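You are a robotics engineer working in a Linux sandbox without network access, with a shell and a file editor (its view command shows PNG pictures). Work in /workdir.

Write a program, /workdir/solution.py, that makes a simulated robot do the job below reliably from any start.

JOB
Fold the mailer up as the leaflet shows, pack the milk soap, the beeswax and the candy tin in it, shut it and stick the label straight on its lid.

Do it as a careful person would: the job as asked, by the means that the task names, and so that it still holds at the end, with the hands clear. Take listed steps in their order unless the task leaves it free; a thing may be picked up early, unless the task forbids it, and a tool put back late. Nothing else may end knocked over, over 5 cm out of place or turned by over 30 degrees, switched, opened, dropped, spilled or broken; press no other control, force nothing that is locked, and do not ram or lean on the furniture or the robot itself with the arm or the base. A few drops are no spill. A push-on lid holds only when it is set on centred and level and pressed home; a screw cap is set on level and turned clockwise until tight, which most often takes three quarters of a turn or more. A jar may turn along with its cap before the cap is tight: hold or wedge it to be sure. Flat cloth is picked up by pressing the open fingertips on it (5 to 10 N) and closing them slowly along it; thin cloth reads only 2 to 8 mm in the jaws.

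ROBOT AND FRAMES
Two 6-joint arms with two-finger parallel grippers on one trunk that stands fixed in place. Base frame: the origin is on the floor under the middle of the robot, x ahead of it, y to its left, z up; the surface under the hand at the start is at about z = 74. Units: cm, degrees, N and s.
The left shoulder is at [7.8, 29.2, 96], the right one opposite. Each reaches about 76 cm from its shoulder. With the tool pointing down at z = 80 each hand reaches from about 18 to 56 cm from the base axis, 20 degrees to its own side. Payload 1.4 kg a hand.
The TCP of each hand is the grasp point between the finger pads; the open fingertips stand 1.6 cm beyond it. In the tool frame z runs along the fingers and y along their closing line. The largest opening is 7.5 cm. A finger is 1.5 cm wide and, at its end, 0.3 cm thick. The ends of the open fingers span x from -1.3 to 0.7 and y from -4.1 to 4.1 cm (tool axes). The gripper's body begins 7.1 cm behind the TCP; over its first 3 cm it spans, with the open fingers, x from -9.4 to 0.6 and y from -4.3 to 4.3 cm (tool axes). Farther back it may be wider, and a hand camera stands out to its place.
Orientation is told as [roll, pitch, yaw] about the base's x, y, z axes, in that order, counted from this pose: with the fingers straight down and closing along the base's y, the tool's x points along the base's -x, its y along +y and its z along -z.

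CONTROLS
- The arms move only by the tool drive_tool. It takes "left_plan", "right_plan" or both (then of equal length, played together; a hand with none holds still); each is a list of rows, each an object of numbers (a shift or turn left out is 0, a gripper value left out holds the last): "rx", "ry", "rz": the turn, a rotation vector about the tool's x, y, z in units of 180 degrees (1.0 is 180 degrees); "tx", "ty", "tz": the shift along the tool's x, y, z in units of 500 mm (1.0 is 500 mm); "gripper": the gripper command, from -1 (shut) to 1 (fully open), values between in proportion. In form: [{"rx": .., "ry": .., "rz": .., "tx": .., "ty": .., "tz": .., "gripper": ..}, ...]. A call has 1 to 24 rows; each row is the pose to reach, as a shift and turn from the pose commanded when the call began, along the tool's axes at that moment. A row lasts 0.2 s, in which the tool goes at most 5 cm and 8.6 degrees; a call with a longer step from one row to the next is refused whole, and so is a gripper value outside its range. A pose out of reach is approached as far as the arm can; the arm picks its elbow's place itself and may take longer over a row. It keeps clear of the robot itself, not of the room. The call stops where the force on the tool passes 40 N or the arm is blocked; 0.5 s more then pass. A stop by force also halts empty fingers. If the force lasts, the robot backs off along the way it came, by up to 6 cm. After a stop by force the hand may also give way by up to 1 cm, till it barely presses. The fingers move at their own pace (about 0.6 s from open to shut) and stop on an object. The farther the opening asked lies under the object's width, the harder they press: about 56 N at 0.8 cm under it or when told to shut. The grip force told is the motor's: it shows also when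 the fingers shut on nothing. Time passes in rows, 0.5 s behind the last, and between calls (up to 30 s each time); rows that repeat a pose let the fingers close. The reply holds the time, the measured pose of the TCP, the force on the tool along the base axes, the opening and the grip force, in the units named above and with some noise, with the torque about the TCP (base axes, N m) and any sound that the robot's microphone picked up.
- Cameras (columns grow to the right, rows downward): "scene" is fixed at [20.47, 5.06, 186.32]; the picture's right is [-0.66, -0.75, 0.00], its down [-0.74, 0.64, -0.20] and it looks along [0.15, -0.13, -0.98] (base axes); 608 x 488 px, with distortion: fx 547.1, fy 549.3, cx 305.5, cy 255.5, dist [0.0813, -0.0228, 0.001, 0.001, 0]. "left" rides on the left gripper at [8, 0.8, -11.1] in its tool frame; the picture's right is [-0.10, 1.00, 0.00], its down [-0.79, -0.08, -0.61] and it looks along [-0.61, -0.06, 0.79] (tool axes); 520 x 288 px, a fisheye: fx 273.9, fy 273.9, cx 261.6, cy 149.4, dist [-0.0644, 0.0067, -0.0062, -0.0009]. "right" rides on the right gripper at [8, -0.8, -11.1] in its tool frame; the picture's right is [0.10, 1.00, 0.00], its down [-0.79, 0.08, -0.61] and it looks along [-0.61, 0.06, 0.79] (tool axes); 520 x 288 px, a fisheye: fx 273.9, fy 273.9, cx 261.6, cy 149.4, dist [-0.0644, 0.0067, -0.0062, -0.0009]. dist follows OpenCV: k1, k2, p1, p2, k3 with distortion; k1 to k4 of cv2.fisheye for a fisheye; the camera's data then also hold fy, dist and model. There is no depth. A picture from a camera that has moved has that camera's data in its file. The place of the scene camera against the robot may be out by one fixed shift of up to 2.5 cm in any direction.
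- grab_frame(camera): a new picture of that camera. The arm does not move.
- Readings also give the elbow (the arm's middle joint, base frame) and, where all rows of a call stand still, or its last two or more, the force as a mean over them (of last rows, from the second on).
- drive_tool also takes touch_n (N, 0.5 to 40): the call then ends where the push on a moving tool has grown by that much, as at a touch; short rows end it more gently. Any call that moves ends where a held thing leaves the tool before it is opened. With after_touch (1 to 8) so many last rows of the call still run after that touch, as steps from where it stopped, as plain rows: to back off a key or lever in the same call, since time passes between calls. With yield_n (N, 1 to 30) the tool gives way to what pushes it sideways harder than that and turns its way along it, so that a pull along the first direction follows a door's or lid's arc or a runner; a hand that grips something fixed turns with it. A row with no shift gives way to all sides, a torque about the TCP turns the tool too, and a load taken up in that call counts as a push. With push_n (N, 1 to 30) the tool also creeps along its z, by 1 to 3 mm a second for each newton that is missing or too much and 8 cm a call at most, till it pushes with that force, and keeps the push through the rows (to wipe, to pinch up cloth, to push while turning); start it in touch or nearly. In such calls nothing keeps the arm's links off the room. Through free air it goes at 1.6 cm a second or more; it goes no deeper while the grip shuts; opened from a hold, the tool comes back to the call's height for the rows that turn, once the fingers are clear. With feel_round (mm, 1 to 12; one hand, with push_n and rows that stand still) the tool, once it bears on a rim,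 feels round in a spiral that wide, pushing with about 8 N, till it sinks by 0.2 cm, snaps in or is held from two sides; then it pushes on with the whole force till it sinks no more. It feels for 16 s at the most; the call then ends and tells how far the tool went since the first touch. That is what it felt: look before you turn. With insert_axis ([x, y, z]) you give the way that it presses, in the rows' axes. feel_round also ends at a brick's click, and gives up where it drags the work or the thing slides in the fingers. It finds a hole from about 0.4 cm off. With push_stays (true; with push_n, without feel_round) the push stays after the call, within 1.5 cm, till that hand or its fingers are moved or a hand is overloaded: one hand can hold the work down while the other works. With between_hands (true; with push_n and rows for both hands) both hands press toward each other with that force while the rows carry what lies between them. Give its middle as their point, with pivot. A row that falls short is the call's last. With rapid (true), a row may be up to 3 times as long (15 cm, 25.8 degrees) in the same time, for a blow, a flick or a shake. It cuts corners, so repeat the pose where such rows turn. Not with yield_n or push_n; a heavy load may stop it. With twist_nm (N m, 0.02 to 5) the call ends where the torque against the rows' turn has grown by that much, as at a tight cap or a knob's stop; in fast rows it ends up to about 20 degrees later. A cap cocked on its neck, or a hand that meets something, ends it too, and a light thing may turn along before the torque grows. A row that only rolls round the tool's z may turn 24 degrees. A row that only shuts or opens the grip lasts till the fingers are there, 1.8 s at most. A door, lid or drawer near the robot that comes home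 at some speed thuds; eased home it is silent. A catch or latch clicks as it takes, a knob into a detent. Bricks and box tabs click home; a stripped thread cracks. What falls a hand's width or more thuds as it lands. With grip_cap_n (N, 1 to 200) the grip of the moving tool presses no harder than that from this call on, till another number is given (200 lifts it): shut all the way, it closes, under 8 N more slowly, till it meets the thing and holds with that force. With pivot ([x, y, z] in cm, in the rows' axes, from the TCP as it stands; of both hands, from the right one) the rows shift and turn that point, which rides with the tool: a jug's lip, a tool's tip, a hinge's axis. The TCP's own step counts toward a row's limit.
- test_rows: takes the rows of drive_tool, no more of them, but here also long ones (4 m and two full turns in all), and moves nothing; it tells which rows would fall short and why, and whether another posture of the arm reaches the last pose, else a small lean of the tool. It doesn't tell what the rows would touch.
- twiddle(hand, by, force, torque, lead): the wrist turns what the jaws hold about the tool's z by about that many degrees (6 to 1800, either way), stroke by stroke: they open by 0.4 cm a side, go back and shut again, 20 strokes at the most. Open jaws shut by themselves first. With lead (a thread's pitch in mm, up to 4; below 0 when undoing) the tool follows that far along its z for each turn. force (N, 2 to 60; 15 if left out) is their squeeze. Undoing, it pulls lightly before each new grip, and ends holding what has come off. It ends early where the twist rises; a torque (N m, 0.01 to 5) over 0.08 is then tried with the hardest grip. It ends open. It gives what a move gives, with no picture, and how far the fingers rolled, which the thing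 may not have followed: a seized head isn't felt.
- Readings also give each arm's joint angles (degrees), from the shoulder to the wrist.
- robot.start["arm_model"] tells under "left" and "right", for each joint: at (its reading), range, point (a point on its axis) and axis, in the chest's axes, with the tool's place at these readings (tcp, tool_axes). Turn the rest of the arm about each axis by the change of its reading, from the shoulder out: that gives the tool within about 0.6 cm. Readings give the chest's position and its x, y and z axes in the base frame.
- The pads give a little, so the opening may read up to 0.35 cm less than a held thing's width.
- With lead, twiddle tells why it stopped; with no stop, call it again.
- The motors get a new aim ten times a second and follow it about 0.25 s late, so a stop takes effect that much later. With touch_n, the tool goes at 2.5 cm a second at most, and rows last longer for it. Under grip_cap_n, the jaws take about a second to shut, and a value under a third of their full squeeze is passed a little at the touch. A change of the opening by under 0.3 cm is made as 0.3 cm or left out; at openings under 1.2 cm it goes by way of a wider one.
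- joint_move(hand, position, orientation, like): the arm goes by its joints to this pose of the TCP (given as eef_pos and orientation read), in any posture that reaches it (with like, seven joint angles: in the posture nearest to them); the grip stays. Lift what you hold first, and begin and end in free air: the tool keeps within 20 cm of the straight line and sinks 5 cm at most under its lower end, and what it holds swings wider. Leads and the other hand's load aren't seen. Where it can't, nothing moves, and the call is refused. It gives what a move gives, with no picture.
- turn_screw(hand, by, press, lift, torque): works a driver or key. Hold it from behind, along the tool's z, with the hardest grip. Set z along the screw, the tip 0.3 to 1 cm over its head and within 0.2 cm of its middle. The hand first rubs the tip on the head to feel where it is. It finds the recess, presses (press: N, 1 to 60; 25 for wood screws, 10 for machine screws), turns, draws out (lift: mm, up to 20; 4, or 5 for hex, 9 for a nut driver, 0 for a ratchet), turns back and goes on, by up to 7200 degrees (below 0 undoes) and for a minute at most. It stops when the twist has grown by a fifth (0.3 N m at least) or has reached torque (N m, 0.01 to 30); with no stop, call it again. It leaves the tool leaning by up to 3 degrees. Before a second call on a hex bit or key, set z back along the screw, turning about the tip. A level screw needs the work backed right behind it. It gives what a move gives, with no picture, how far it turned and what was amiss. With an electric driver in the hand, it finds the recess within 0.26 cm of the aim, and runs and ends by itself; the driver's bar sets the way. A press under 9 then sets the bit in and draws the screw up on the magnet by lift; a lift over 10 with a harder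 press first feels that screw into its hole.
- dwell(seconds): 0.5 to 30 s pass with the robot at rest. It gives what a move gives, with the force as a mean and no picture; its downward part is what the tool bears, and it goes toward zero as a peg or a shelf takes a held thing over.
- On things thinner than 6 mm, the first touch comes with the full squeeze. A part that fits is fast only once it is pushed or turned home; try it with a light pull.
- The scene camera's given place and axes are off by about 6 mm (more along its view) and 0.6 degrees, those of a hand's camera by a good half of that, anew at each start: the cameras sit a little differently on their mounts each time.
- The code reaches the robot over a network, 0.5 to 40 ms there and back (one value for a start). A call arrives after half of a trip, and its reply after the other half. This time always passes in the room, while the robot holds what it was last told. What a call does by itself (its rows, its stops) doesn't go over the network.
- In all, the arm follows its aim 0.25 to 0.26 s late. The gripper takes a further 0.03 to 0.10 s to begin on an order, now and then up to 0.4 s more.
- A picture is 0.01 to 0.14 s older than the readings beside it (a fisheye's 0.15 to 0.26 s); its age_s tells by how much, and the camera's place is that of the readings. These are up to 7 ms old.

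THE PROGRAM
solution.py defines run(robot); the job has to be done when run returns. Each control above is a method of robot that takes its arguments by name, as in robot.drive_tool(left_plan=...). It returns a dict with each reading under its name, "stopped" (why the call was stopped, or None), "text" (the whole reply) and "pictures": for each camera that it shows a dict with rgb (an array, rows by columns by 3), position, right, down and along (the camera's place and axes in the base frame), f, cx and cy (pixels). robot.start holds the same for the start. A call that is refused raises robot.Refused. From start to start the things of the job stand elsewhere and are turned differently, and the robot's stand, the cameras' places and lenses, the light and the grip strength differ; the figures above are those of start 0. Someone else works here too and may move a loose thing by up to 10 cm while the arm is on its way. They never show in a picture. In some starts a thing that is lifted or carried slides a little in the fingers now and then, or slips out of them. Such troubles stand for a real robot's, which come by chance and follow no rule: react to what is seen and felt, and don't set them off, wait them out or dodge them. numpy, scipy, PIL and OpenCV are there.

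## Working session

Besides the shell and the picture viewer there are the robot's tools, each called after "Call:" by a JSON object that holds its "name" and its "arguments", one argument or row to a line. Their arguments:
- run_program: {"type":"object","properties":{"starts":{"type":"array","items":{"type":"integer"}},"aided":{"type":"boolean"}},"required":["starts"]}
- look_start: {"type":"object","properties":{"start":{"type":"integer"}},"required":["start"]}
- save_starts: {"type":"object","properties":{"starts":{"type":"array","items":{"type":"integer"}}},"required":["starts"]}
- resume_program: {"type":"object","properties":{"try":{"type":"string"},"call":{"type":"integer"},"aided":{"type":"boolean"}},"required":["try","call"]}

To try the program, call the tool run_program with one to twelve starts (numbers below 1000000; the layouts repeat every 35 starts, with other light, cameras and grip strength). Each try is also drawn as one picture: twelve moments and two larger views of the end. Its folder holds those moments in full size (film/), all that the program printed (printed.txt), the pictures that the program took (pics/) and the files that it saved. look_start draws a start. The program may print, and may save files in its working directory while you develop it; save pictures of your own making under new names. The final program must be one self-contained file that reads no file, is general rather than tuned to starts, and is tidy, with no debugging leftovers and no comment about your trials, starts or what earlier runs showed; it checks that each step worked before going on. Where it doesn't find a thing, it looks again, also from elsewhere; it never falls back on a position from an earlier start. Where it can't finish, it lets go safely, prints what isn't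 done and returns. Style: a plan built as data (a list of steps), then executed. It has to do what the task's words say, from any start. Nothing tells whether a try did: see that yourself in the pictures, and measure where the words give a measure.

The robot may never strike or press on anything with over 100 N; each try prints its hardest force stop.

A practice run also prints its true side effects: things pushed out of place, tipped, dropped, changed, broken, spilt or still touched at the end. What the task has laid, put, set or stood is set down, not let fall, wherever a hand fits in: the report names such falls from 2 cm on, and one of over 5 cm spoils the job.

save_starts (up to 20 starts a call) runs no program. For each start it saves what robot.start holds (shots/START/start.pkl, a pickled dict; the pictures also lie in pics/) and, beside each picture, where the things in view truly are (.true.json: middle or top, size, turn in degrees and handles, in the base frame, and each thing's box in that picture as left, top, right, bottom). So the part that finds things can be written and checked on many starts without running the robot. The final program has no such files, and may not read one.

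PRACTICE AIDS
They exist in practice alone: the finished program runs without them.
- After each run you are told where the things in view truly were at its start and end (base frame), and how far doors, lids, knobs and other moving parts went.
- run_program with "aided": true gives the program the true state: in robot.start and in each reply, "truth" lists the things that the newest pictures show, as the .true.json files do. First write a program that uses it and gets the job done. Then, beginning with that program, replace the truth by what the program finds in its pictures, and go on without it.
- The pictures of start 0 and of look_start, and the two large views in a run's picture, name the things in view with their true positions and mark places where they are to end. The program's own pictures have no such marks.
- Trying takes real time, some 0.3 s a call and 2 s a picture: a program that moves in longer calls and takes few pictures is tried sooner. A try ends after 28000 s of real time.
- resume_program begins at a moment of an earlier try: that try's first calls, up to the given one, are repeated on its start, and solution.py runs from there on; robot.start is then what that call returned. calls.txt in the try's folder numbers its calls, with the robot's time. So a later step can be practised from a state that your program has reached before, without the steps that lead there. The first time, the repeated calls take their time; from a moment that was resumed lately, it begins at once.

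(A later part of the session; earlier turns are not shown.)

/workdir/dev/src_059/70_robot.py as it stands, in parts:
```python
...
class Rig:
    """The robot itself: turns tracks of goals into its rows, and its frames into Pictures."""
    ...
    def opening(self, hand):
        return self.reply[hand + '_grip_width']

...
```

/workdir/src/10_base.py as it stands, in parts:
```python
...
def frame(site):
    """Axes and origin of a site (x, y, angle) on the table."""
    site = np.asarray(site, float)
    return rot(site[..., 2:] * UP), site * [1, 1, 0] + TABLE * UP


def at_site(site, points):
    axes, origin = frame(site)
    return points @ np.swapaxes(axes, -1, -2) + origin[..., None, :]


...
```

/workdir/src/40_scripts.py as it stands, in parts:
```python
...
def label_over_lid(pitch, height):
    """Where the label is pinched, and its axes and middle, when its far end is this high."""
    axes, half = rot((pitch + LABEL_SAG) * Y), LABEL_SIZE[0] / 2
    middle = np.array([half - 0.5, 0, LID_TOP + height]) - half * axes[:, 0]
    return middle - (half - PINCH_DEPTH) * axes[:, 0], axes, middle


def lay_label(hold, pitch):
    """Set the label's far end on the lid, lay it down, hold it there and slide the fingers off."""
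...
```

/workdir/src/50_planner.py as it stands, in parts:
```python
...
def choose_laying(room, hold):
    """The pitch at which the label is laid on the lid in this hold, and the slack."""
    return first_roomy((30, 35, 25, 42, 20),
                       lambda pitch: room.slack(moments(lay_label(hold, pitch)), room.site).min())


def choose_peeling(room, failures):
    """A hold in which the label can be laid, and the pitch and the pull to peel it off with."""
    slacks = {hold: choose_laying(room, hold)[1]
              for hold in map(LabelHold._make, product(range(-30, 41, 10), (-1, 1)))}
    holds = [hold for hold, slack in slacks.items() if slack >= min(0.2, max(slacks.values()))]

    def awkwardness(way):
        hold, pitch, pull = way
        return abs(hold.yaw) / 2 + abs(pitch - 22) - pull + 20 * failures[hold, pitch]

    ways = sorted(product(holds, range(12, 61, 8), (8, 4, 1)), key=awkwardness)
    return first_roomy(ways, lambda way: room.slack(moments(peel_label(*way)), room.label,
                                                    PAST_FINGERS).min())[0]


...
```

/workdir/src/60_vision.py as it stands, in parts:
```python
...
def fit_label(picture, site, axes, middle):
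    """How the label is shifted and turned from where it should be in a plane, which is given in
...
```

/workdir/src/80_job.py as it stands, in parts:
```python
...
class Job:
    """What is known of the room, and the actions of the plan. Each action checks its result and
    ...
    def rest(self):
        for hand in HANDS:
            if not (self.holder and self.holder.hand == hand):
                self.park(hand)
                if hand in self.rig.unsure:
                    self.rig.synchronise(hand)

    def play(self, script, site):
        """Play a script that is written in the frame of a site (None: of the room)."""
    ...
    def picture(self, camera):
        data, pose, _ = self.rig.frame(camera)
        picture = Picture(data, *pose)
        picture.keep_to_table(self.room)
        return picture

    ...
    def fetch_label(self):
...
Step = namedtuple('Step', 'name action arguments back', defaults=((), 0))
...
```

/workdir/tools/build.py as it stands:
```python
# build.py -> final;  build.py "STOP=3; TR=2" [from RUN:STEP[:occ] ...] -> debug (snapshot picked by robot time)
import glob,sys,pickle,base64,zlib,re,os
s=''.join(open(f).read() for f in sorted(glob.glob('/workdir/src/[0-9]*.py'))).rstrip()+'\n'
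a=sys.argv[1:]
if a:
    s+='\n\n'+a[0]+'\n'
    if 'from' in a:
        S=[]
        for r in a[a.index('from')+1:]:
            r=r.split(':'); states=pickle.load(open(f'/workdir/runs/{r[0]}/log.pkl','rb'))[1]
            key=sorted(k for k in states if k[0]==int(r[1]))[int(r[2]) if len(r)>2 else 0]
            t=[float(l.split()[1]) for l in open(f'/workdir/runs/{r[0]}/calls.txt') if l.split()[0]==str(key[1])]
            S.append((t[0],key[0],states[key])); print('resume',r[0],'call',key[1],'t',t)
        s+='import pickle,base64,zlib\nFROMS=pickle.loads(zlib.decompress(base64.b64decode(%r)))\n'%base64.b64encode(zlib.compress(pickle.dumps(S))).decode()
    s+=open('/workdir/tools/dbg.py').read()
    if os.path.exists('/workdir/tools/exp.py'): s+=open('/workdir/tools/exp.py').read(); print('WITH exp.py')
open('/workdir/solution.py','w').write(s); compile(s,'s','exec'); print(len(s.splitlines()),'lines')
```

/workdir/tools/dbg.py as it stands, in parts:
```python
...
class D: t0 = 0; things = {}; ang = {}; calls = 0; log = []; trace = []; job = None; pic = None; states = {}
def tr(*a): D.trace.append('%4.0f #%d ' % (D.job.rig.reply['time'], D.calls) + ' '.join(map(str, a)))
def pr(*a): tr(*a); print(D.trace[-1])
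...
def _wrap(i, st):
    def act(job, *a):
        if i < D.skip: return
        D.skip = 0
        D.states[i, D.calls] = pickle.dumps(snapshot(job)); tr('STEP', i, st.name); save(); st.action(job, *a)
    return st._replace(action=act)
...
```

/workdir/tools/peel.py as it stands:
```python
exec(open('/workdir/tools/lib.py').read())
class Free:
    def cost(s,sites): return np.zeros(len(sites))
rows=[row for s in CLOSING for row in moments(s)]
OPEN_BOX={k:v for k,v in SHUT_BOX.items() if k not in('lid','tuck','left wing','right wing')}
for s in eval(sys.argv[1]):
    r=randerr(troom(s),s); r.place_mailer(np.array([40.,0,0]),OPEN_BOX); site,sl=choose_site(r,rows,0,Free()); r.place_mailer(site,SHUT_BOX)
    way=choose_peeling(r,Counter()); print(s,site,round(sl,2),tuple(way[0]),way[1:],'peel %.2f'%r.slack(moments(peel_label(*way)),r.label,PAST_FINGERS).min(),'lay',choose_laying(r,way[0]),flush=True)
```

```bash
cd /workdir; sed -i 's/product(range(-30, 41, 10), (-1, 1))/product(range(-30, 41, 5), (-1, 1))/' src/50_planner.py; time python3 tools/peel.py "[1,11,14,15,22,25]"; cat > tools/exp.py <<'EOF'

def _peel(job):
    room = job.room; room.site = np.array([45., 0, 0]); job.rest(); job.fetch_label()
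    pitch = choose_laying(room, job.label_hold)[0]; approach = lay_label(job.label_hold, pitch)[0]
    job.play([approach], room.site); _, axes, middle = label_over_lid(pitch, 3)
    c = fit_label(job.picture('scene'), room.site, axes, middle); job.rig.frame('right')
    t = D.things['label']; pr('HELD', tuple(job.label_hold), pitch, 'fit', c, 'true-exp', np.array(t['centre']) - at_site(room.site, middle[None])[0], 'yaw', t['yaw'], 'tilt', t['tilt'], 'w', job.rig.opening('right'))
_pl = peel_label
def peel_label(*a):
    s = _pl(*a); return s
_mv2 = Rig.move
def _m2(s, entry, site=None):
    _mv2(s, entry, site)
    if site is D.job.room.label:
        s.frame('scene'); t = D.things['label']; tr('    label', (np.array(t['centre']) - frame(site)[1]) @ frame(site)[0], t['yaw'], t['tilt'], 'w', s.opening('right'))
Rig.move = _m2
PLAN = [PLAN[0], PLAN[1], _wrap(2, Step('cal', Job.calibrate, (4,))), _wrap(3, Step('peel', _peel))]
EOF
python3 tools/build.py "STOP=99; TR=2; TMAX=330"
```

```text
1 [46. -4.  0.] 0.03 (10, 1) (36, 8) peel 0.61 lay (30, np.float64(0.6526279314562231))
11 [44. -2.  0.] 0.38 (-15, -1) (44, 8) peel 0.37 lay (30, np.float64(1.698556297168406))
14 [46.  0.  0.] 1.0 (15, 1) (52, 4) peel 0.53 lay (25, np.float64(0.30038282365701163))
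15 [44.  2.  0.] 1.0 (-25, -1) (60, 8) peel -0.01 lay (30, np.float64(0.8935246655932503))
22 [46. -6.  0.] 0.01 (10, 1) (28, 8) peel 0.39 lay (30, np.float64(1.723391325626811))
25 [46.  0.  0.] 1.0 (-20, -1) (20, 1) peel 0.45 lay (30, np.float64(1.8631919426697325))
WITH exp.py
2683 lines
real	0m16.364s
user	0m15.777s
sys	0m0.788s
```

Call:
{"name": "run_program", "arguments": {
  "starts": [11,14,15,1,25,4],
  "aided": true
}}

```text
start 11: the program ran to its end; ended at 186 s after 106 calls; force stops 0; side effects: none; picture: runs/060_start11/film.png
truly, at the start (base frame, cm): mailer middle [38.1, -0.4, 74.1], turned -25.0 degrees; milk soap middle [50.8, 43.5, 75.0], turned 15.0 degrees; mailer inside top [38.2, 0.0, 74.3], turned -25.0 degrees; beeswax middle [40.6, 36.6, 74.8], turned -156.0 degrees; candy tin middle [65.2, 24.5, 74.9], turned 124.0 degrees; label middle [32.4, -33.7, 81.5], turned -91.0 degrees; label feeder middle [36.2, -33.8, 77.7], turned -91.0 degrees; mailer left lid wing middle [36.1, 20.1, 74.1], turned to 0.0 degrees (shut 90.0, open 0.0); mailer tuck flap middle [49.2, 23.1, 74.1], turned to -0.0 degrees (shut 90.0, open 0.0); mailer lid middle [45.6, 15.6, 74.1], turned to -0.0 degrees (shut 90.0, open 0.0); mailer left back ear middle [31.4, 12.5, 74.1], turned to 0.0 degrees (shut 90.0, open 0.0); mailer back wall middle [41.9, 7.7, 74.1], turned to -0.0 degrees (shut 90.0, open 0.0); mailer right lid wing middle [55.2, 11.0, 74.1], turned to 0.0 degrees (shut 90.0, open 0.0); mailer left wall top middle [23.5, 6.6, 74.1], turned to -0.0 degrees (shut 90.0, open 0.0); mailer left outer wall middle [26.7, 5.0, 74.1], turned to -0.0 degrees (shut 90.0, open 0.0); mailer left inner wall middle [20.3, 8.1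, 74.1], turned to -0.0 degrees (shut 90.0, open 0.0)
truly, at the end (base frame, cm): mailer middle [38.1, -0.4, 74.1], turned -25.0 degrees; milk soap middle [50.8, 43.5, 75.0], turned 15.0 degrees; mailer inside top [38.2, 0.0, 74.3], turned -25.0 degrees; beeswax middle [40.6, 36.6, 74.8], turned -156.0 degrees; candy tin middle [65.2, 24.5, 74.9], turned 124.0 degrees; label middle [39.2, -41.0, 81.2], turned 6.0 degrees; label feeder middle [36.2, -33.8, 77.7], turned -91.0 degrees; mailer left lid wing middle [36.1, 20.1, 74.1], turned to 0.0 degrees (shut 90.0, open 0.0); mailer left back ear middle [31.4, 12.5, 74.1], turned to 0.0 degrees (shut 90.0, open 0.0); mailer tuck flap middle [49.2, 23.1, 74.1], turned to -0.0 degrees (shut 90.0, open 0.0)
truly, parts that move: mailer left lid wing turns from 90 (shut) to 0 (open) degrees: 0 at the start, 0 to 0 on the way, 0 at the end; mailer tuck flap turns from 90 (shut) to 0 (open) degrees: -0 at the start, -0 to -0 on the way, -0 at the end; mailer lid turns from 90 (shut) to 0 (open) degrees: -0 at the start, -0 to -0 on the way, -0 at the end; mailer left back ear turns from 90 (shut) to 0 (open) degrees: 0 at the start, 0 to 0 on the way, 0 at the end; mailer back wall turns from 90 (shut) to 0 (open) degrees: -0 at the start, -0 to -0 on the way, -0 at the end; mailer right lid wing turns from 90 (shut) to 0 (open) degrees: 0 at the start, 0 to 0 on the way, 0 at the end; mailer left wall top turns from 90 (shut) to 0 (open) degrees: -0 at the start, -0 to -0 on the way, -0 at the end; mailer left outer wall turns from 90 (shut) to 0 (open) degrees: -0 at the start, -0 to -0 on the way, -0 at the end
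Trouble in "peel": right hand out of reach, approached as far as the arm can: row 11 (row 11: the arm would meet the robot's body; short by 0.6 cm and 0.0 degrees)
 142 #79 TROUBLE right hand out of reach, approached as far as the arm can: row 11 (row 11: the arm would meet the robot's body; short by 0.6 cm and 0.0 degrees) | M[38.1 -0.4 65. ] t0 
Backing off the right hand: right hand out of reach, approached as far as the arm can: row 2 (row 2: the arm would meet the robot's body; short by 0.9 cm and 0.0 degrees)
Trouble in "peel": the label has moved
 177 #100 TROUBLE the label has moved | M[38.1 -0.4 65. ] t0 
Not done: peel
 186 #106 END M[38.1 -0.4 65. ] t0  milk soap inM [45.2  7.   1. ] yaw -50 tilt 0 beeswax inM [34.6 13.4  0.8] yaw -41 tilt 0 candy tin inM [ 34.  -14.    0.9] yaw 59 tilt 0 label inM [-36.3 -18.2   7.2] yaw 31 tilt 7

start 14: the program ran to its end; ended at 137 s after 83 calls; force stops 0; side effects: order label is still touched; picture: runs/060_start14/film.png
truly, at the start (base frame, cm): mailer middle [38.8, -8.2, 74.1], turned -32.0 degrees; milk soap middle [41.4, 47.0, 75.0], turned 109.0 degrees; mailer inside top [39.1, -7.9, 74.3], turned -32.0 degrees; beeswax middle [46.0, 34.6, 74.8], turned -68.0 degrees; candy tin middle [49.5, 24.2, 74.9], turned -55.0 degrees; label middle [34.5, -43.0, 81.5], turned -72.0 degrees; label feeder middle [38.1, -41.8, 77.7], turned -72.0 degrees; mailer right front ear middle [43.9, -21.8, 74.1], turned to -0.0 degrees (shut 90.0, open 0.0); mailer front wall middle [34.1, -15.7, 74.1], turned to 0.0 degrees (shut 90.0, open 0.0); mailer right inner wall middle [55.5, -18.8, 74.1], turned to 0.0 degrees (shut 90.0, open 0.0); mailer right wall top middle [52.5, -16.9, 74.1],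 turned to 0.0 degrees (shut 90.0, open 0.0); mailer right outer wall middle [49.5, -15.0, 74.1], turned to -0.0 degrees (shut 90.0, open 0.0)
truly, at the end (base frame, cm): mailer middle [38.8, -8.2, 74.1], turned -32.0 degrees; milk soap middle [41.4, 47.0, 75.0], turned 109.0 degrees; mailer inside top [39.1, -7.9, 74.3], turned -32.0 degrees; beeswax middle [46.0, 34.6, 74.8], turned -68.0 degrees; candy tin middle [49.5, 24.2, 74.9], turned -55.0 degrees; label middle [46.2, 0.3, 85.1], turned -88.0 degrees; mailer back wall middle [43.6, -0.7, 74.1], turned to -0.0 degrees (shut 90.0, open 0.0); mailer lid middle [48.3, 6.7, 74.1], turned to -0.0 degrees (shut 90.0, open 0.0); mailer left back ear middle [33.8, 5.3, 74.1], turned to 0.0 degrees (shut 90.0, open 0.0); mailer left lid wing middle [39.3, 12.3, 74.1], turned to 0.0 degrees (shut 90.0, open 0.0); mailer right back ear middle [53.2, -7.0, 74.1], turned to 0.0 degrees (shut 90.0, open 0.0); mailer left outer wall middle [28.2, -1.5, 74.1], turned to -0.0 degrees (shut 90.0, open 0.0); mailer right lid wing middle [57.2, 1.0, 74.1], turned to 0.0 degrees (shut 90.0, open 0.0); mailer right outer wall middle [49.5, -15.0, 74.1], turned to -0.0 degrees (shut 90.0, open 0.0); mailer left wall top middle [25.2, 0.4, 74.1], turned to -0.0 degrees (shut 90.0, open 0.0); mailer front wall middle [34.1, -15.7, 74.1], turned to 0.0 degrees (shut 90.0, open 0.0)
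truly, parts that move: mailer right front ear turns from 90 (shut) to 0 (open) degrees: -0 at the start, -0 to -0 on the way, -0 at the end; mailer front wall turns from 90 (shut) to 0 (open) degrees: 0 at the start, 0 to 0 on the way, 0 at the end; mailer right inner wall turns from 90 (shut) to 0 (open) degrees: 0 at the start, 0 to 0 on the way, 0 at the end; mailer right wall top turns from 90 (shut) to 0 (open) degrees: 0 at the start, 0 to 0 on the way, 0 at the end; mailer right outer wall turns from 90 (shut) to 0 (open) degrees: -0 at the start, -0 to -0 on the way, -0 at the end; mailer left lid wing turns from 90 (shut) to 0 (open) degrees: 0 at the start, 0 to 0 on the way, 0 at the end; mailer tuck flap turns from 90 (shut) to 0 (open) degrees: -0 at the start, -0 to -0 on the way, -0 at the end; mailer left back ear turns from 90 (shut) to 0 (open) degrees: 0 at the start, 0 to 0 on the way, 0 at the end
 136 #83 HELD (10, 1) 20 fit [0.1 0.2 2.5] true-exp [ 1.2  0.3 -0.5] yaw -88.0 tilt 28 w 0.02
The mailer is folded, packed, shut and labelled.
 136 #83 END M[38.8 -8.2 58. ] t0  milk soap inM [48.2 27.   1. ] yaw 51 tilt 0 beeswax inM [40.1 16.6  0.8] yaw 54 tilt 0 candy tin inM [33.1  8.1  0.9] yaw 67 tilt 0 label inM [11.1 -1.8 11.1] yaw -56 tilt 28

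start 15: the program ran to its end; ended at 176 s after 100 calls; force stops 0; side effects: order label is still touched; picture: runs/060_start15/film.png
truly, at the start (base frame, cm): mailer middle [27.0, -1.0, 74.1], turned -103.0 degrees; milk soap middle [36.4, 34.8, 75.0], turned -71.0 degrees; mailer inside top [27.4, -1.1, 74.3], turned -103.0 degrees; beeswax middle [47.6, 21.1, 74.8], turned 63.0 degrees; candy tin middle [42.6, 49.2, 74.9], turned 32.0 degrees; label middle [30.4, -32.9, 81.5], turned -90.0 degrees; mailer right outer wall middle [24.2, -13.3, 74.1], turned to -0.0 degrees (shut 90.0, open 0.0); mailer back wall middle [35.7, -3.0, 74.1], turned to -0.0 degrees (shut 90.0, open 0.0); mailer right back ear middle [33.0, -14.2, 74.1], turned to 0.0 degrees (shut 90.0, open 0.0); mailer right wall top middle [23.4, -16.8, 74.1], turned to 0.0 degrees (shut 90.0, open 0.0); mailer front wall middle [18.3, 0.9, 74.1], turned to 0.0 degrees (shut 90.0, open 0.0); mailer right front ear middle [15.9, -10.3, 74.1], turned to -0.0 degrees (shut 90.0, open 0.0); mailer left inner wall middle [31.3, 18.2, 74.1], turned to 0.0 degrees (shut 90.0, open 0.0); mailer right inner wall middle [22.7, -20.3, 74.1], turned to 0.0 degrees (shut 90.0, open 0.0); mailer left wall top middle [30.5, 14.8, 74.1], turned to 0.0 degrees (shut 90.0, open 0.0); mailer lid middle [44.2, -4.9, 74.1], turned to -0.0 degrees (shut 90.0, open 0.0)
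truly, at the end (base frame, cm): mailer middle [27.0, -1.0, 74.1], turned -103.0 degrees; milk soap middle [36.4, 34.8, 75.0], turned -71.0 degrees; mailer inside top [27.4, -1.1, 74.3], turned -103.0 degrees; beeswax middle [47.6, 21.1, 74.8], turned 63.0 degrees; candy tin middle [42.6, 49.2, 74.9], turned 32.0 degrees; label middle [21.0, -44.5, 96.0], turned 135.0 degrees; label feeder middle [34.2, -32.9, 77.7], turned -90.0 degrees; mailer right inner wall middle [22.7, -20.3, 74.1], turned to 0.0 degrees (shut 90.0, open 0.0); mailer left inner wall middle [31.3, 18.2, 74.1], turned to 0.0 degrees (shut 90.0, open 0.0); mailer right wall top middle [23.4, -16.8, 74.1], turned to 0.0 degrees (shut 90.0, open 0.0); mailer left wall top middle [30.5, 14.8, 74.1], turned to 0.0 degrees (shut 90.0, open 0.0); mailer right outer wall middle [24.2, -13.3, 74.1], turned to -0.0 degrees (shut 90.0, open 0.0); mailer left front ear middle [20.9, 12.1, 74.1], turned to -0.0 degrees (shut 90.0, open 0.0); mailer right back ear middle [33.0, -14.2, 74.1], turned to 0.0 degrees (shut 90.0, open 0.0); mailer left outer wall middle [29.7, 11.3, 74.1], turned to -0.0 degrees (shut 90.0, open 0.0); mailer right front ear middle [15.9, -10.3, 74.1], turned to -0.0 degrees (shut 90.0, open 0.0)
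truly, parts that move: mailer right outer wall turns from 90 (shut) to 0 (open) degrees: -0 at the start, -0 to -0 on the way, -0 at the end; mailer back wall turns from 90 (shut) to 0 (open) degrees: -0 at the start, -0 to -0 on the way, -0 at the end; mailer right back ear turns from 90 (shut) to 0 (open) degrees: 0 at the start, 0 to 0 on the way, 0 at the end; mailer right wall top turns from 90 (shut) to 0 (open) degrees: 0 at the start, 0 to 0 on the way, 0 at the end; mailer front wall turns from 90 (shut) to 0 (open) degrees: 0 at the start, 0 to 0 on the way, 0 at the end; mailer right front ear turns from 90 (shut) to 0 (open) degrees: -0 at the start, -0 to -0 on the way, -0 at the end; mailer left inner wall turns from 90 (shut) to 0 (open) degrees: 0 at the start, 0 to 0 on the way, 0 at the end; mailer right inner wall turns from 90 (shut) to 0 (open) degrees: 0 at the start, 0 to 0 on the way, 0 at the end
Trouble in "peel": the label has moved
 129 #72 TROUBLE the label has moved | M[ 27.  -1. -13.] t0 
Trouble in "peel": right hand out of reach, approached as far as the arm can: row 9 (row 9: the arm would meet the robot's body; short by 0.8 cm and 0.0 degrees)
 167 #94 TROUBLE right hand out of reach, approached as far as the arm can: row 9 (row 9: the arm would meet the robot's body; short by 0.8 cm and 0.0 degrees) | M[ 27.  -1. -13.] t0 
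Backing off the right hand: right hand out of reach, approached as far as the arm can: row 1 (row 1: the arm would meet the robot's body; short by 0.7 cm and 0.0 degrees)
Not done: peel
 176 #100 END M[ 27.  -1. -13.] t0  milk soap inM [ 1.1 37.   1. ] yaw -58 tilt 0 beeswax inM [15.1 26.2  0.8] yaw 76 tilt 0 candy tin inM [ 3.9 52.4  0.9] yaw 45 tilt 0 label inM [  3.9 -43.7  22. ] yaw 58 tilt 90

start 1: the program ran to its end; ended at 130 s after 73 calls; force stops 0; side effects: none; picture: runs/060_start1/film.png
truly, at the start (base frame, cm): mailer middle [25.2, -2.1, 74.1], turned -76.0 degrees; milk soap middle [49.1, 21.9, 75.0], turned 170.0 degrees; mailer inside top [25.6, -2.0, 74.3], turned -76.0 degrees; beeswax middle [30.3, 29.2, 74.8], turned -46.0 degrees; candy tin middle [56.0, 32.4, 74.9], turned 59.0 degrees; label middle [39.0, -42.4, 81.5], turned -92.0 degrees; mailer right outer wall middle [28.2, -14.3, 74.1], turned to -0.0 degrees (shut 90.0, open 0.0); mailer back wall middle [33.8, 0.0, 74.1], turned to -0.0 degrees (shut 90.0, open 0.0); mailer front wall middle [16.6, -4.2, 74.1], turned to -0.0 degrees (shut 90.0, open 0.0); mailer right back ear middle [36.5, -11.2, 74.1], turned to 0.0 degrees (shut 90.0, open 0.0); mailer right wall top middle [29.1, -17.8, 74.1], turned to 0.0 degrees (shut 90.0, open 0.0); mailer right front ear middle [19.4, -15.4, 74.1], turned to -0.0 degrees (shut 90.0, open 0.0); mailer right inner wall middle [29.9, -21.2, 74.1], turned to 0.0 degrees (shut 90.0, open 0.0); mailer left outer wall middle [22.2, 10.1, 74.1], turned to -0.0 degrees (shut 90.0, open 0.0); mailer right lid wing middle [44.9, -8.2, 74.1], turned to 0.0 degrees (shut 90.0, open 0.0); mailer lid middle [42.3, 2.1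, 74.1], turned to -0.0 degrees (shut 90.0, open 0.0)
truly, at the end (base frame, cm): mailer middle [25.2, -2.1, 74.1], turned -76.0 degrees; milk soap middle [49.1, 21.9, 75.0], turned 170.0 degrees; mailer inside top [25.6, -2.0, 74.3], turned -76.0 degrees; beeswax middle [30.3, 29.2, 74.8], turned -46.0 degrees; candy tin middle [56.0, 32.4, 74.9], turned 59.0 degrees; label middle [39.0, -42.4, 81.5], turned -92.0 degrees; label feeder middle [42.8, -42.5, 77.7], turned -92.0 degrees; mailer right inner wall middle [29.9, -21.2, 74.1], turned to 0.0 degrees (shut 90.0, open 0.0); mailer right wall top middle [29.1, -17.8, 74.1], turned to 0.0 degrees (shut 90.0, open 0.0); mailer left inner wall middle [20.5, 17.0, 74.1], turned to 0.0 degrees (shut 90.0, open 0.0); mailer right front ear middle [19.4, -15.4, 74.1], turned to -0.0 degrees (shut 90.0, open 0.0); mailer right outer wall middle [28.2, -14.3, 74.1], turned to -0.0 degrees (shut 90.0, open 0.0); mailer left wall top middle [21.3, 13.6, 74.1], turned to 0.0 degrees (shut 90.0, open 0.0); mailer left outer wall middle [22.2, 10.1, 74.1], turned to -0.0 degrees (shut 90.0, open 0.0); mailer left back ear middle [30.9, 11.2, 74.1], turned to 0.0 degrees (shut 90.0, open 0.0)
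truly, parts that move: mailer right outer wall turns from 90 (shut) to 0 (open) degrees: -0 at the start, -0 to -0 on the way, -0 at the end; mailer back wall turns from 90 (shut) to 0 (open) degrees: -0 at the start, -0 to -0 on the way, -0 at the end; mailer front wall turns from 90 (shut) to 0 (open) degrees: -0 at the start, -0 to -0 on the way, -0 at the end; mailer right back ear turns from 90 (shut) to 0 (open) degrees: 0 at the start, 0 to 0 on the way, 0 at the end; mailer right wall top turns from 90 (shut) to 0 (open) degrees: 0 at the start, 0 to 0 on the way, 0 at the end; mailer right front ear turns from 90 (shut) to 0 (open) degrees: -0 at the start, -0 to -0 on the way, -0 at the end; mailer right inner wall turns from 90 (shut) to 0 (open) degrees: 0 at the start, 0 to 0 on the way, 0 at the end; mailer left outer wall turns from 90 (shut) to 0 (open) degrees: -0 at the start, -0 to -0 on the way, -0 at the end
Trouble in "cal": left hand out of reach, approached as far as the arm can: row 8 (row 8: the arm would meet the robot's body; short by 0.5 cm and 2.0 degrees)
  76 #44 TROUBLE left hand out of reach, approached as far as the arm can: row 8 (row 8: the arm would meet the robot's body; short by 0.5 cm and 2.0 degrees) | M[25.2 -2.1 14. ] t0 
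Backing off the left hand: left hand out of reach, approached as far as the arm can: row 1 (row 1: the arm would meet the robot's body; short by 1.3 cm and 0.0 degrees)
Trouble in "cal": left hand out of reach, approached as far as the arm can: row 9 (row 9: the arm would meet the robot's body; short by 2.4 cm and 8.0 degrees)
 116 #65 TROUBLE left hand out of reach, approached as far as the arm can: row 9 (row 9: the arm would meet the robot's body; short by 2.4 cm and 8.0 degrees) | M[25.2 -2.1 14. ] t0 
Backing off the left hand: left hand out of reach, approached as far as the arm can: row 1 (row 1: the arm would meet the robot's body; short by 1.4 cm and 0.0 degrees)
Not done: cal; peel
 130 #73 END M[25.2 -2.1 14. ] t0  milk soap inM [29.  17.5  1. ] yaw -24 tilt 0 beeswax inM [12.5 29.1  0.8] yaw -60 tilt 0 candy tin inM [38.2 26.   0.9] yaw 45 tilt 0 label inM [  3.6 -42.4   7.5] yaw -16 tilt 0

start 25: the program ran to its end; ended at 139 s after 83 calls; force stops 0; side effects: order label is still touched; picture: runs/060_start25/film.png
truly, at the start (base frame, cm): mailer middle [28.1, 2.4, 74.1], turned -104.0 degrees; milk soap middle [57.2, 26.2, 75.0], turned -44.0 degrees; mailer inside top [28.5, 2.3, 74.3], turned -104.0 degrees; beeswax middle [46.1, 21.4, 74.8], turned -34.0 degrees; candy tin middle [30.2, 34.5, 74.9], turned 52.0 degrees; label middle [47.6, -45.4, 81.5], turned -64.0 degrees; mailer right outer wall middle [25.1, -9.8, 74.1], turned to -0.0 degrees (shut 90.0, open 0.0); mailer right wall top middle [24.3, -13.3, 74.1], turned to 0.0 degrees (shut 90.0, open 0.0); mailer right back ear middle [33.9, -10.9, 74.1], turned to 0.0 degrees (shut 90.0, open 0.0); mailer right front ear middle [16.9, -6.7, 74.1],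 turned to -0.0 degrees (shut 90.0, open 0.0); mailer back wall middle [36.8, 0.2, 74.1], turned to -0.0 degrees (shut 90.0, open 0.0); mailer front wall middle [19.5, 4.5, 74.1], turned to 0.0 degrees (shut 90.0, open 0.0); mailer right inner wall middle [23.4, -16.7, 74.1], turned to 0.0 degrees (shut 90.0, open 0.0); mailer right lid wing middle [42.7, -12.1, 74.1], turned to 0.0 degrees (shut 90.0, open 0.0); mailer lid middle [45.3, -1.9, 74.1], turned to -0.0 degrees (shut 90.0, open 0.0); mailer left outer wall middle [31.2, 14.6, 74.1], turned to -0.0 degrees (shut 90.0, open 0.0)
truly, at the end (base frame, cm): mailer middle [28.1, 2.4, 74.1], turned -104.0 degrees; milk soap middle [57.2, 26.2, 75.0], turned -44.0 degrees; mailer inside top [28.5, 2.3, 74.3], turned -104.0 degrees; beeswax middle [46.1, 21.4, 74.8], turned -34.0 degrees; candy tin middle [30.2, 34.5, 74.9], turned 52.0 degrees; label middle [45.9, 0.4, 85.7], turned -89.0 degrees; mailer lid middle [45.3, -1.9, 74.1], turned to -0.0 degrees (shut 90.0, open 0.0); mailer back wall middle [36.8, 0.2, 74.1], turned to -0.0 degrees (shut 90.0, open 0.0); mailer left lid wing middle [47.8, 8.4, 74.1], turned to 0.0 degrees (shut 90.0, open 0.0); mailer left back ear middle [39.4, 11.4, 74.1], turned to 0.0 degrees (shut 90.0, open 0.0); mailer tuck flap middle [53.4, -3.9, 74.1], turned to -0.0 degrees (shut 90.0, open 0.0); mailer right lid wing middle [42.7, -12.1, 74.1], turned to 0.0 degrees (shut 90.0, open 0.0); mailer right back ear middle [33.9, -10.9, 74.1], turned to 0.0 degrees (shut 90.0, open 0.0); mailer left outer wall middle [31.2, 14.6, 74.1], turned to -0.0 degrees (shut 90.0, open 0.0); mailer right outer wall middle [25.1, -9.8, 74.1], turned to -0.0 degrees (shut 90.0, open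 0.0); mailer left wall top middle [32.0, 18.1, 74.1], turned to 0.0 degrees (shut 90.0, open 0.0)
truly, parts that move: mailer right outer wall turns from 90 (shut) to 0 (open) degrees: -0 at the start, -0 to -0 on the way, -0 at the end; mailer right wall top turns from 90 (shut) to 0 (open) degrees: 0 at the start, 0 to 0 on the way, 0 at the end; mailer right back ear turns from 90 (shut) to 0 (open) degrees: 0 at the start, 0 to 0 on the way, 0 at the end; mailer right front ear turns from 90 (shut) to 0 (open) degrees: -0 at the start, -0 to -0 on the way, -0 at the end; mailer back wall turns from 90 (shut) to 0 (open) degrees: -0 at the start, -0 to -0 on the way, -0 at the end; mailer front wall turns from 90 (shut) to 0 (open) degrees: 0 at the start, 0 to 0 on the way, 0 at the end; mailer right inner wall turns from 90 (shut) to 0 (open) degrees: 0 at the start, 0 to 0 on the way, 0 at the end; mailer right lid wing turns from 90 (shut) to 0 (open) degrees: 0 at the start, 0 to 0 on the way, 0 at the end
 139 #83 HELD (5, 1) 25 fit [-0.1 -0.2  2. ] true-exp [ 0.7  0.4 -0.3] yaw -89.0 tilt 32 w 0.03
The mailer is folded, packed, shut and labelled.
 139 #83 END M[ 28.1   2.4 -14. ] t0  milk soap inM [22.5 30.1  1. ] yaw -30 tilt 0 beeswax inM [12.9 22.8  0.8] yaw -20 tilt 0 candy tin inM [-5.7 31.7  0.9] yaw 66 tilt 0 label inM [17.8  2.4 11.7] yaw 15 tilt 32

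start 4: the program ran to its end; ended at 135 s after 82 calls; force stops 0; side effects: order label is still touched; picture: runs/060_start4/film.png
truly, at the start (base frame, cm): mailer middle [38.6, -10.7, 74.1], turned 32.0 degrees; milk soap middle [49.5, 21.3, 75.0], turned 9.0 degrees; mailer inside top [38.4, -10.4, 74.3], turned 32.0 degrees; beeswax middle [26.1, 28.9, 74.8], turned 72.0 degrees; candy tin middle [55.2, 39.4, 74.9], turned 23.0 degrees; label middle [42.1, -41.4, 81.5], turned -87.0 degrees; mailer left outer wall middle [27.9, -17.4, 74.1], turned to -0.0 degrees (shut 90.0, open 0.0); mailer left back ear middle [24.2, -9.4, 74.1], turned to 0.0 degrees (shut 90.0, open 0.0); mailer back wall middle [33.9, -3.2, 74.1], turned to -0.0 degrees (shut 90.0, open 0.0); mailer left wall top middle [24.8, -19.3, 74.1], turned to 0.0 degrees (shut 90.0, open 0.0); mailer left front ear middle [33.4, -24.2, 74.1], turned to -0.0 degrees (shut 90.0, open 0.0); mailer left inner wall middle [21.8, -21.1, 74.1], turned to 0.0 degrees (shut 90.0, open 0.0); mailer front wall middle [43.3, -18.3, 74.1], turned to 0.0 degrees (shut 90.0, open 0.0); mailer left lid wing middle [20.3, -1.3, 74.1], turned to 0.0 degrees (shut 90.0, open 0.0); mailer lid middle [29.3, 4.3, 74.1], turned to -0.0 degrees (shut 90.0, open 0.0); mailer right back ear middle [43.7, 2.8, 74.1], turned to 0.0 degrees (shut 90.0, open 0.0)
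truly, at the end (base frame, cm): mailer middle [38.6, -10.7, 74.1], turned 32.0 degrees; milk soap middle [49.5, 21.3, 75.0], turned 9.0 degrees; mailer inside top [38.4, -10.4, 74.3], turned 32.0 degrees; beeswax middle [26.1, 28.9, 74.8], turned 72.0 degrees; candy tin middle [55.2, 39.4, 74.9], turned 23.0 degrees; label middle [43.8, -0.7, 85.6], turned -90.0 degrees; mailer right back ear middle [43.7, 2.8, 74.1], turned to 0.0 degrees (shut 90.0, open 0.0); mailer back wall middle [33.9, -3.2, 74.1], turned to -0.0 degrees (shut 90.0, open 0.0); mailer right outer wall middle [49.3, -4.1, 74.1], turned to -0.0 degrees (shut 90.0, open 0.0); mailer right lid wing middle [38.3, 9.9, 74.1], turned to 0.0 degrees (shut 90.0, open 0.0); mailer lid middle [29.3, 4.3, 74.1], turned to -0.0 degrees (shut 90.0, open 0.0); mailer right wall top middle [52.3, -2.2, 74.1], turned to 0.0 degrees (shut 90.0, open 0.0); mailer right inner wall middle [55.3, -0.3, 74.1], turned to 0.0 degrees (shut 90.0, open 0.0); mailer left back ear middle [24.2, -9.4, 74.1], turned to 0.0 degrees (shut 90.0, open 0.0); mailer right front ear middle [53.0, -12.1, 74.1], turned to -0.0 degrees (shut 90.0, open 0.0); mailer front wall middle [43.3, -18.3, 74.1], turned to 0.0 degrees (shut 90.0, open 0.0)
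truly, parts that move: mailer left outer wall turns from 90 (shut) to 0 (open) degrees: -0 at the start, -0 to -0 on the way, -0 at the end; mailer left back ear turns from 90 (shut) to 0 (open) degrees: 0 at the start, 0 to 0 on the way, 0 at the end; mailer back wall turns from 90 (shut) to 0 (open) degrees: -0 at the start, -0 to -0 on the way, -0 at the end; mailer left wall top turns from 90 (shut) to 0 (open) degrees: 0 at the start, 0 to 0 on the way, 0 at the end; mailer left front ear turns from 90 (shut) to 0 (open) degrees: -0 at the start, -0 to -0 on the way, -0 at the end; mailer left inner wall turns from 90 (shut) to 0 (open) degrees: 0 at the start, 0 to 0 on the way, 0 at the end; mailer front wall turns from 90 (shut) to 0 (open) degrees: 0 at the start, 0 to 0 on the way, 0 at the end; mailer left lid wing turns from 90 (shut) to 0 (open) degrees: 0 at the start, 0 to 0 on the way, 0 at the end
 135 #82 HELD (15, 1) 25 fit [ 0.  -0.2 -0.5] true-exp [-1.4 -0.7 -0.4] yaw -90.0 tilt 34 w 0.02
The mailer is folded, packed, shut and labelled.
 135 #82 END M[ 38.6 -10.7 122. ] t0  milk soap inM [ 21.4 -26.2   1. ] yaw 67 tilt 0 beeswax inM [ 40.2 -10.4   0.8] yaw -50 tilt 0 candy tin inM [ 33.7 -40.6   0.9] yaw 81 tilt 0 label inM [ 5.7 -9.7 11.6] yaw 58 tilt 34
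```

```bash
cd /workdir; ls runs/060_start1; sed -n '44p;45p' runs/060_start1/calls.txt | cut -c1-600; grep -n "" runs/060_start1/trace.txt | sed -n '1,60p' | cut -c1-220
```

```text
calls.txt
film
film.png
log.pkl
pics
printed.txt
solution.py
trace.txt
44 76.5 s drive_tool
45 76.5 s grab_frame
1:   0 #0 STEP 0 find the blank, the items and the label
2:   6 #3    travel l [ 7.9 51.9 99. ] | M[25.2 -2.1 14. ] t0 
3:  10 #4    travel r [  7.9 -51.9  99. ] | M[25.2 -2.1 14. ] t0 
4:  10 #5  SEEN label scene [ 38.9 -42.4  -2. ] d [-0.1  0.   0. ]
5:  10 #5  SEEN milk soap scene [ 48.7  21.9 -11. ] d [-0.4  0.  -1. ]
6:  10 #5  SEEN beeswax scene [ 30.   29.2 -47. ] d [-0.3 -0.  -1. ]
7:  10 #5  SEEN candy tin scene [55.9 32.5 -4.5] d [ -0.1   0.1 -63.5]
8:  10 #5 STEP 1 calibrate the arms
9:  15 #6    travel l [28.1 10.8 86.4] | M[25.2 -2.1 14. ] t0 
10:  19 #9    travel l [16.2  3.2 92.6] | M[25.2 -2.1 14. ] t0 
11:  23 #12    travel l [21.6 -3.2 88.3] | M[25.2 -2.1 14. ] t0 
12:  29 #15    travel l [33.6 12.6 86.2] | M[25.2 -2.1 14. ] t0 
13:  34 #18    travel l [21.6 45.6 99. ] | M[25.2 -2.1 14. ] t0 
14:  34 #19  LOOK [25.  -2.1 14. ]  | d [-0.2 -0.  -0. ] M[25.2 -2.1 14. ] t0 
15:  34 #19  CAL 4 4 [-0.5 -0.1  0.7  1.7 -0.1 -4.3  0.3 -0.4 -0.5 -0.  -0.9 -0.9 -0.   0.4 -0.4 -0.1  0. ]
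16:  38 #20    travel r [ 28.6 -12.2  86. ] | M[25.2 -2.1 14. ] t0 
17:  43 #23    travel r [17.9 -2.4 92.1] | M[25.2 -2.1 14. ] t0 
18:  47 #26    travel r [38.7 -6.6 88.7] | M[25.2 -2.1 14. ] t0 
19:  54 #29    travel r [19.2 -2.7 91.8] | M[25.2 -2.1 14. ] t0 
20:  59 #32    travel r [ 21.6 -45.6  99. ] | M[25.2 -2.1 14. ] t0 
21:  59 #33  LOOK [25.  -2.1 14. ]  | d [-0.2 -0.  -0. ] M[25.2 -2.1 14. ] t0 
22:  59 #33  CAL 3 3 [ 0.4  0.2  0.4  0.5  1.6 -0.6  0.1  0.3  0.2 -0.4 -0.6 -0.3 -0.  -0.   0.2 -0.3 -0. ]
23:  59 #33 STEP 2 cal
24:  66 #35    travel l [29.7  7.6 88.7] | M[25.2 -2.1 14. ] t0 
25:  70 #38    travel l [25.6 15.3 91.6] | M[25.2 -2.1 14. ] t0 
26:  73 #41    travel l [22.1 10.3 94.1] | M[25.2 -2.1 14. ] t0 
27:  76 #44 TROUBLE left hand out of reach, approached as far as the arm can: row 8 (row 8: the arm would meet the robot's body; short by 0.5 cm and 2.0 degrees) | M[25.2 -2.1 14. ] t0 
28:  78 #46    l [-6.5 -0.  20.6] err[-0. -0.  0.] F[ 2  2 -1] w7.5 g0 | M[25.2 -2.1 14. ] t0  
29:  79 #47    l [-6.6 -0.  20.6] err[0. 0. 0.] F[2 2 0] w7.5 g0 | M[25.2 -2.1 14. ] t0  
30:  88 #49    travel l [21.6 45.6 99. ] | M[25.2 -2.1 14. ] t0 
31:  89 #50    travel r [ 21.6 -45.6  99. ] | M[25.2 -2.1 14. ] t0 
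32:  94 #53    travel l [ 0.3 51.3 99. ] | M[25.2 -2.1 14. ] t0 
33:  94 #54  LOOK [25.  -2.1 14. ]  | d [-0.2 -0.  -0. ] M[25.2 -2.1 14. ] t0 
34:  94 #54  SEEN milk soap scene [48.9 22.  -8.5] d [-0.2  0.1  1.5]
35:  94 #54  SEEN beeswax scene [ 30.   29.2 -46. ] d [-0.3  0.   0. ]
36:  94 #54  SEEN candy tin scene [55.9 32.5 -4.5] d [ -0.1   0.1 -63.5]
37:  94 #54 STEP 2 cal
38: 105 #56    travel l [29.7  7.6 88.7] | M[25.2 -2.1 14. ] t0 
39: 109 #59    travel l [25.6 15.3 91.6] | M[25.2 -2.1 14. ] t0 
40: 112 #62    travel l [22.1 10.3 94.1] | M[25.2 -2.1 14. ] t0 
41: 116 #65 TROUBLE left hand out of reach, approached as far as the arm can: row 9 (row 9: the arm would meet the robot's body; short by 2.4 cm and 8.0 degrees) | M[25.2 -2.1 14. ] t0 
42: 117 #67    l [-6.6 -0.2 20.5] err[0. 0. 0.] F[2 1 0] w7.5 g0 | M[25.2 -2.1 14. ] t0  
43: 118 #68    l [-6.6 -0.2 20.5] err[0. 0. 0.] F[1 1 0] w7.5 g0 | M[25.2 -2.1 14. ] t0  
44: 128 #70    travel l [21.6 45.6 99. ] | M[25.2 -2.1 14. ] t0 
45: 128 #71    travel r [ 21.6 -45.6  99. ] | M[25.2 -2.1 14. ] t0 
46: 130 #73 END M[25.2 -2.1 14. ] t0  milk soap inM [29.  17.5  1. ] yaw -24 tilt 0 beeswax inM [12.5 29.1  0.8] yaw -60 tilt 0 candy tin inM [38.2 26.   0.9] yaw 45 tilt 0 label inM [  3.6 -42.4   7.5] yaw -16 tilt 0
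```

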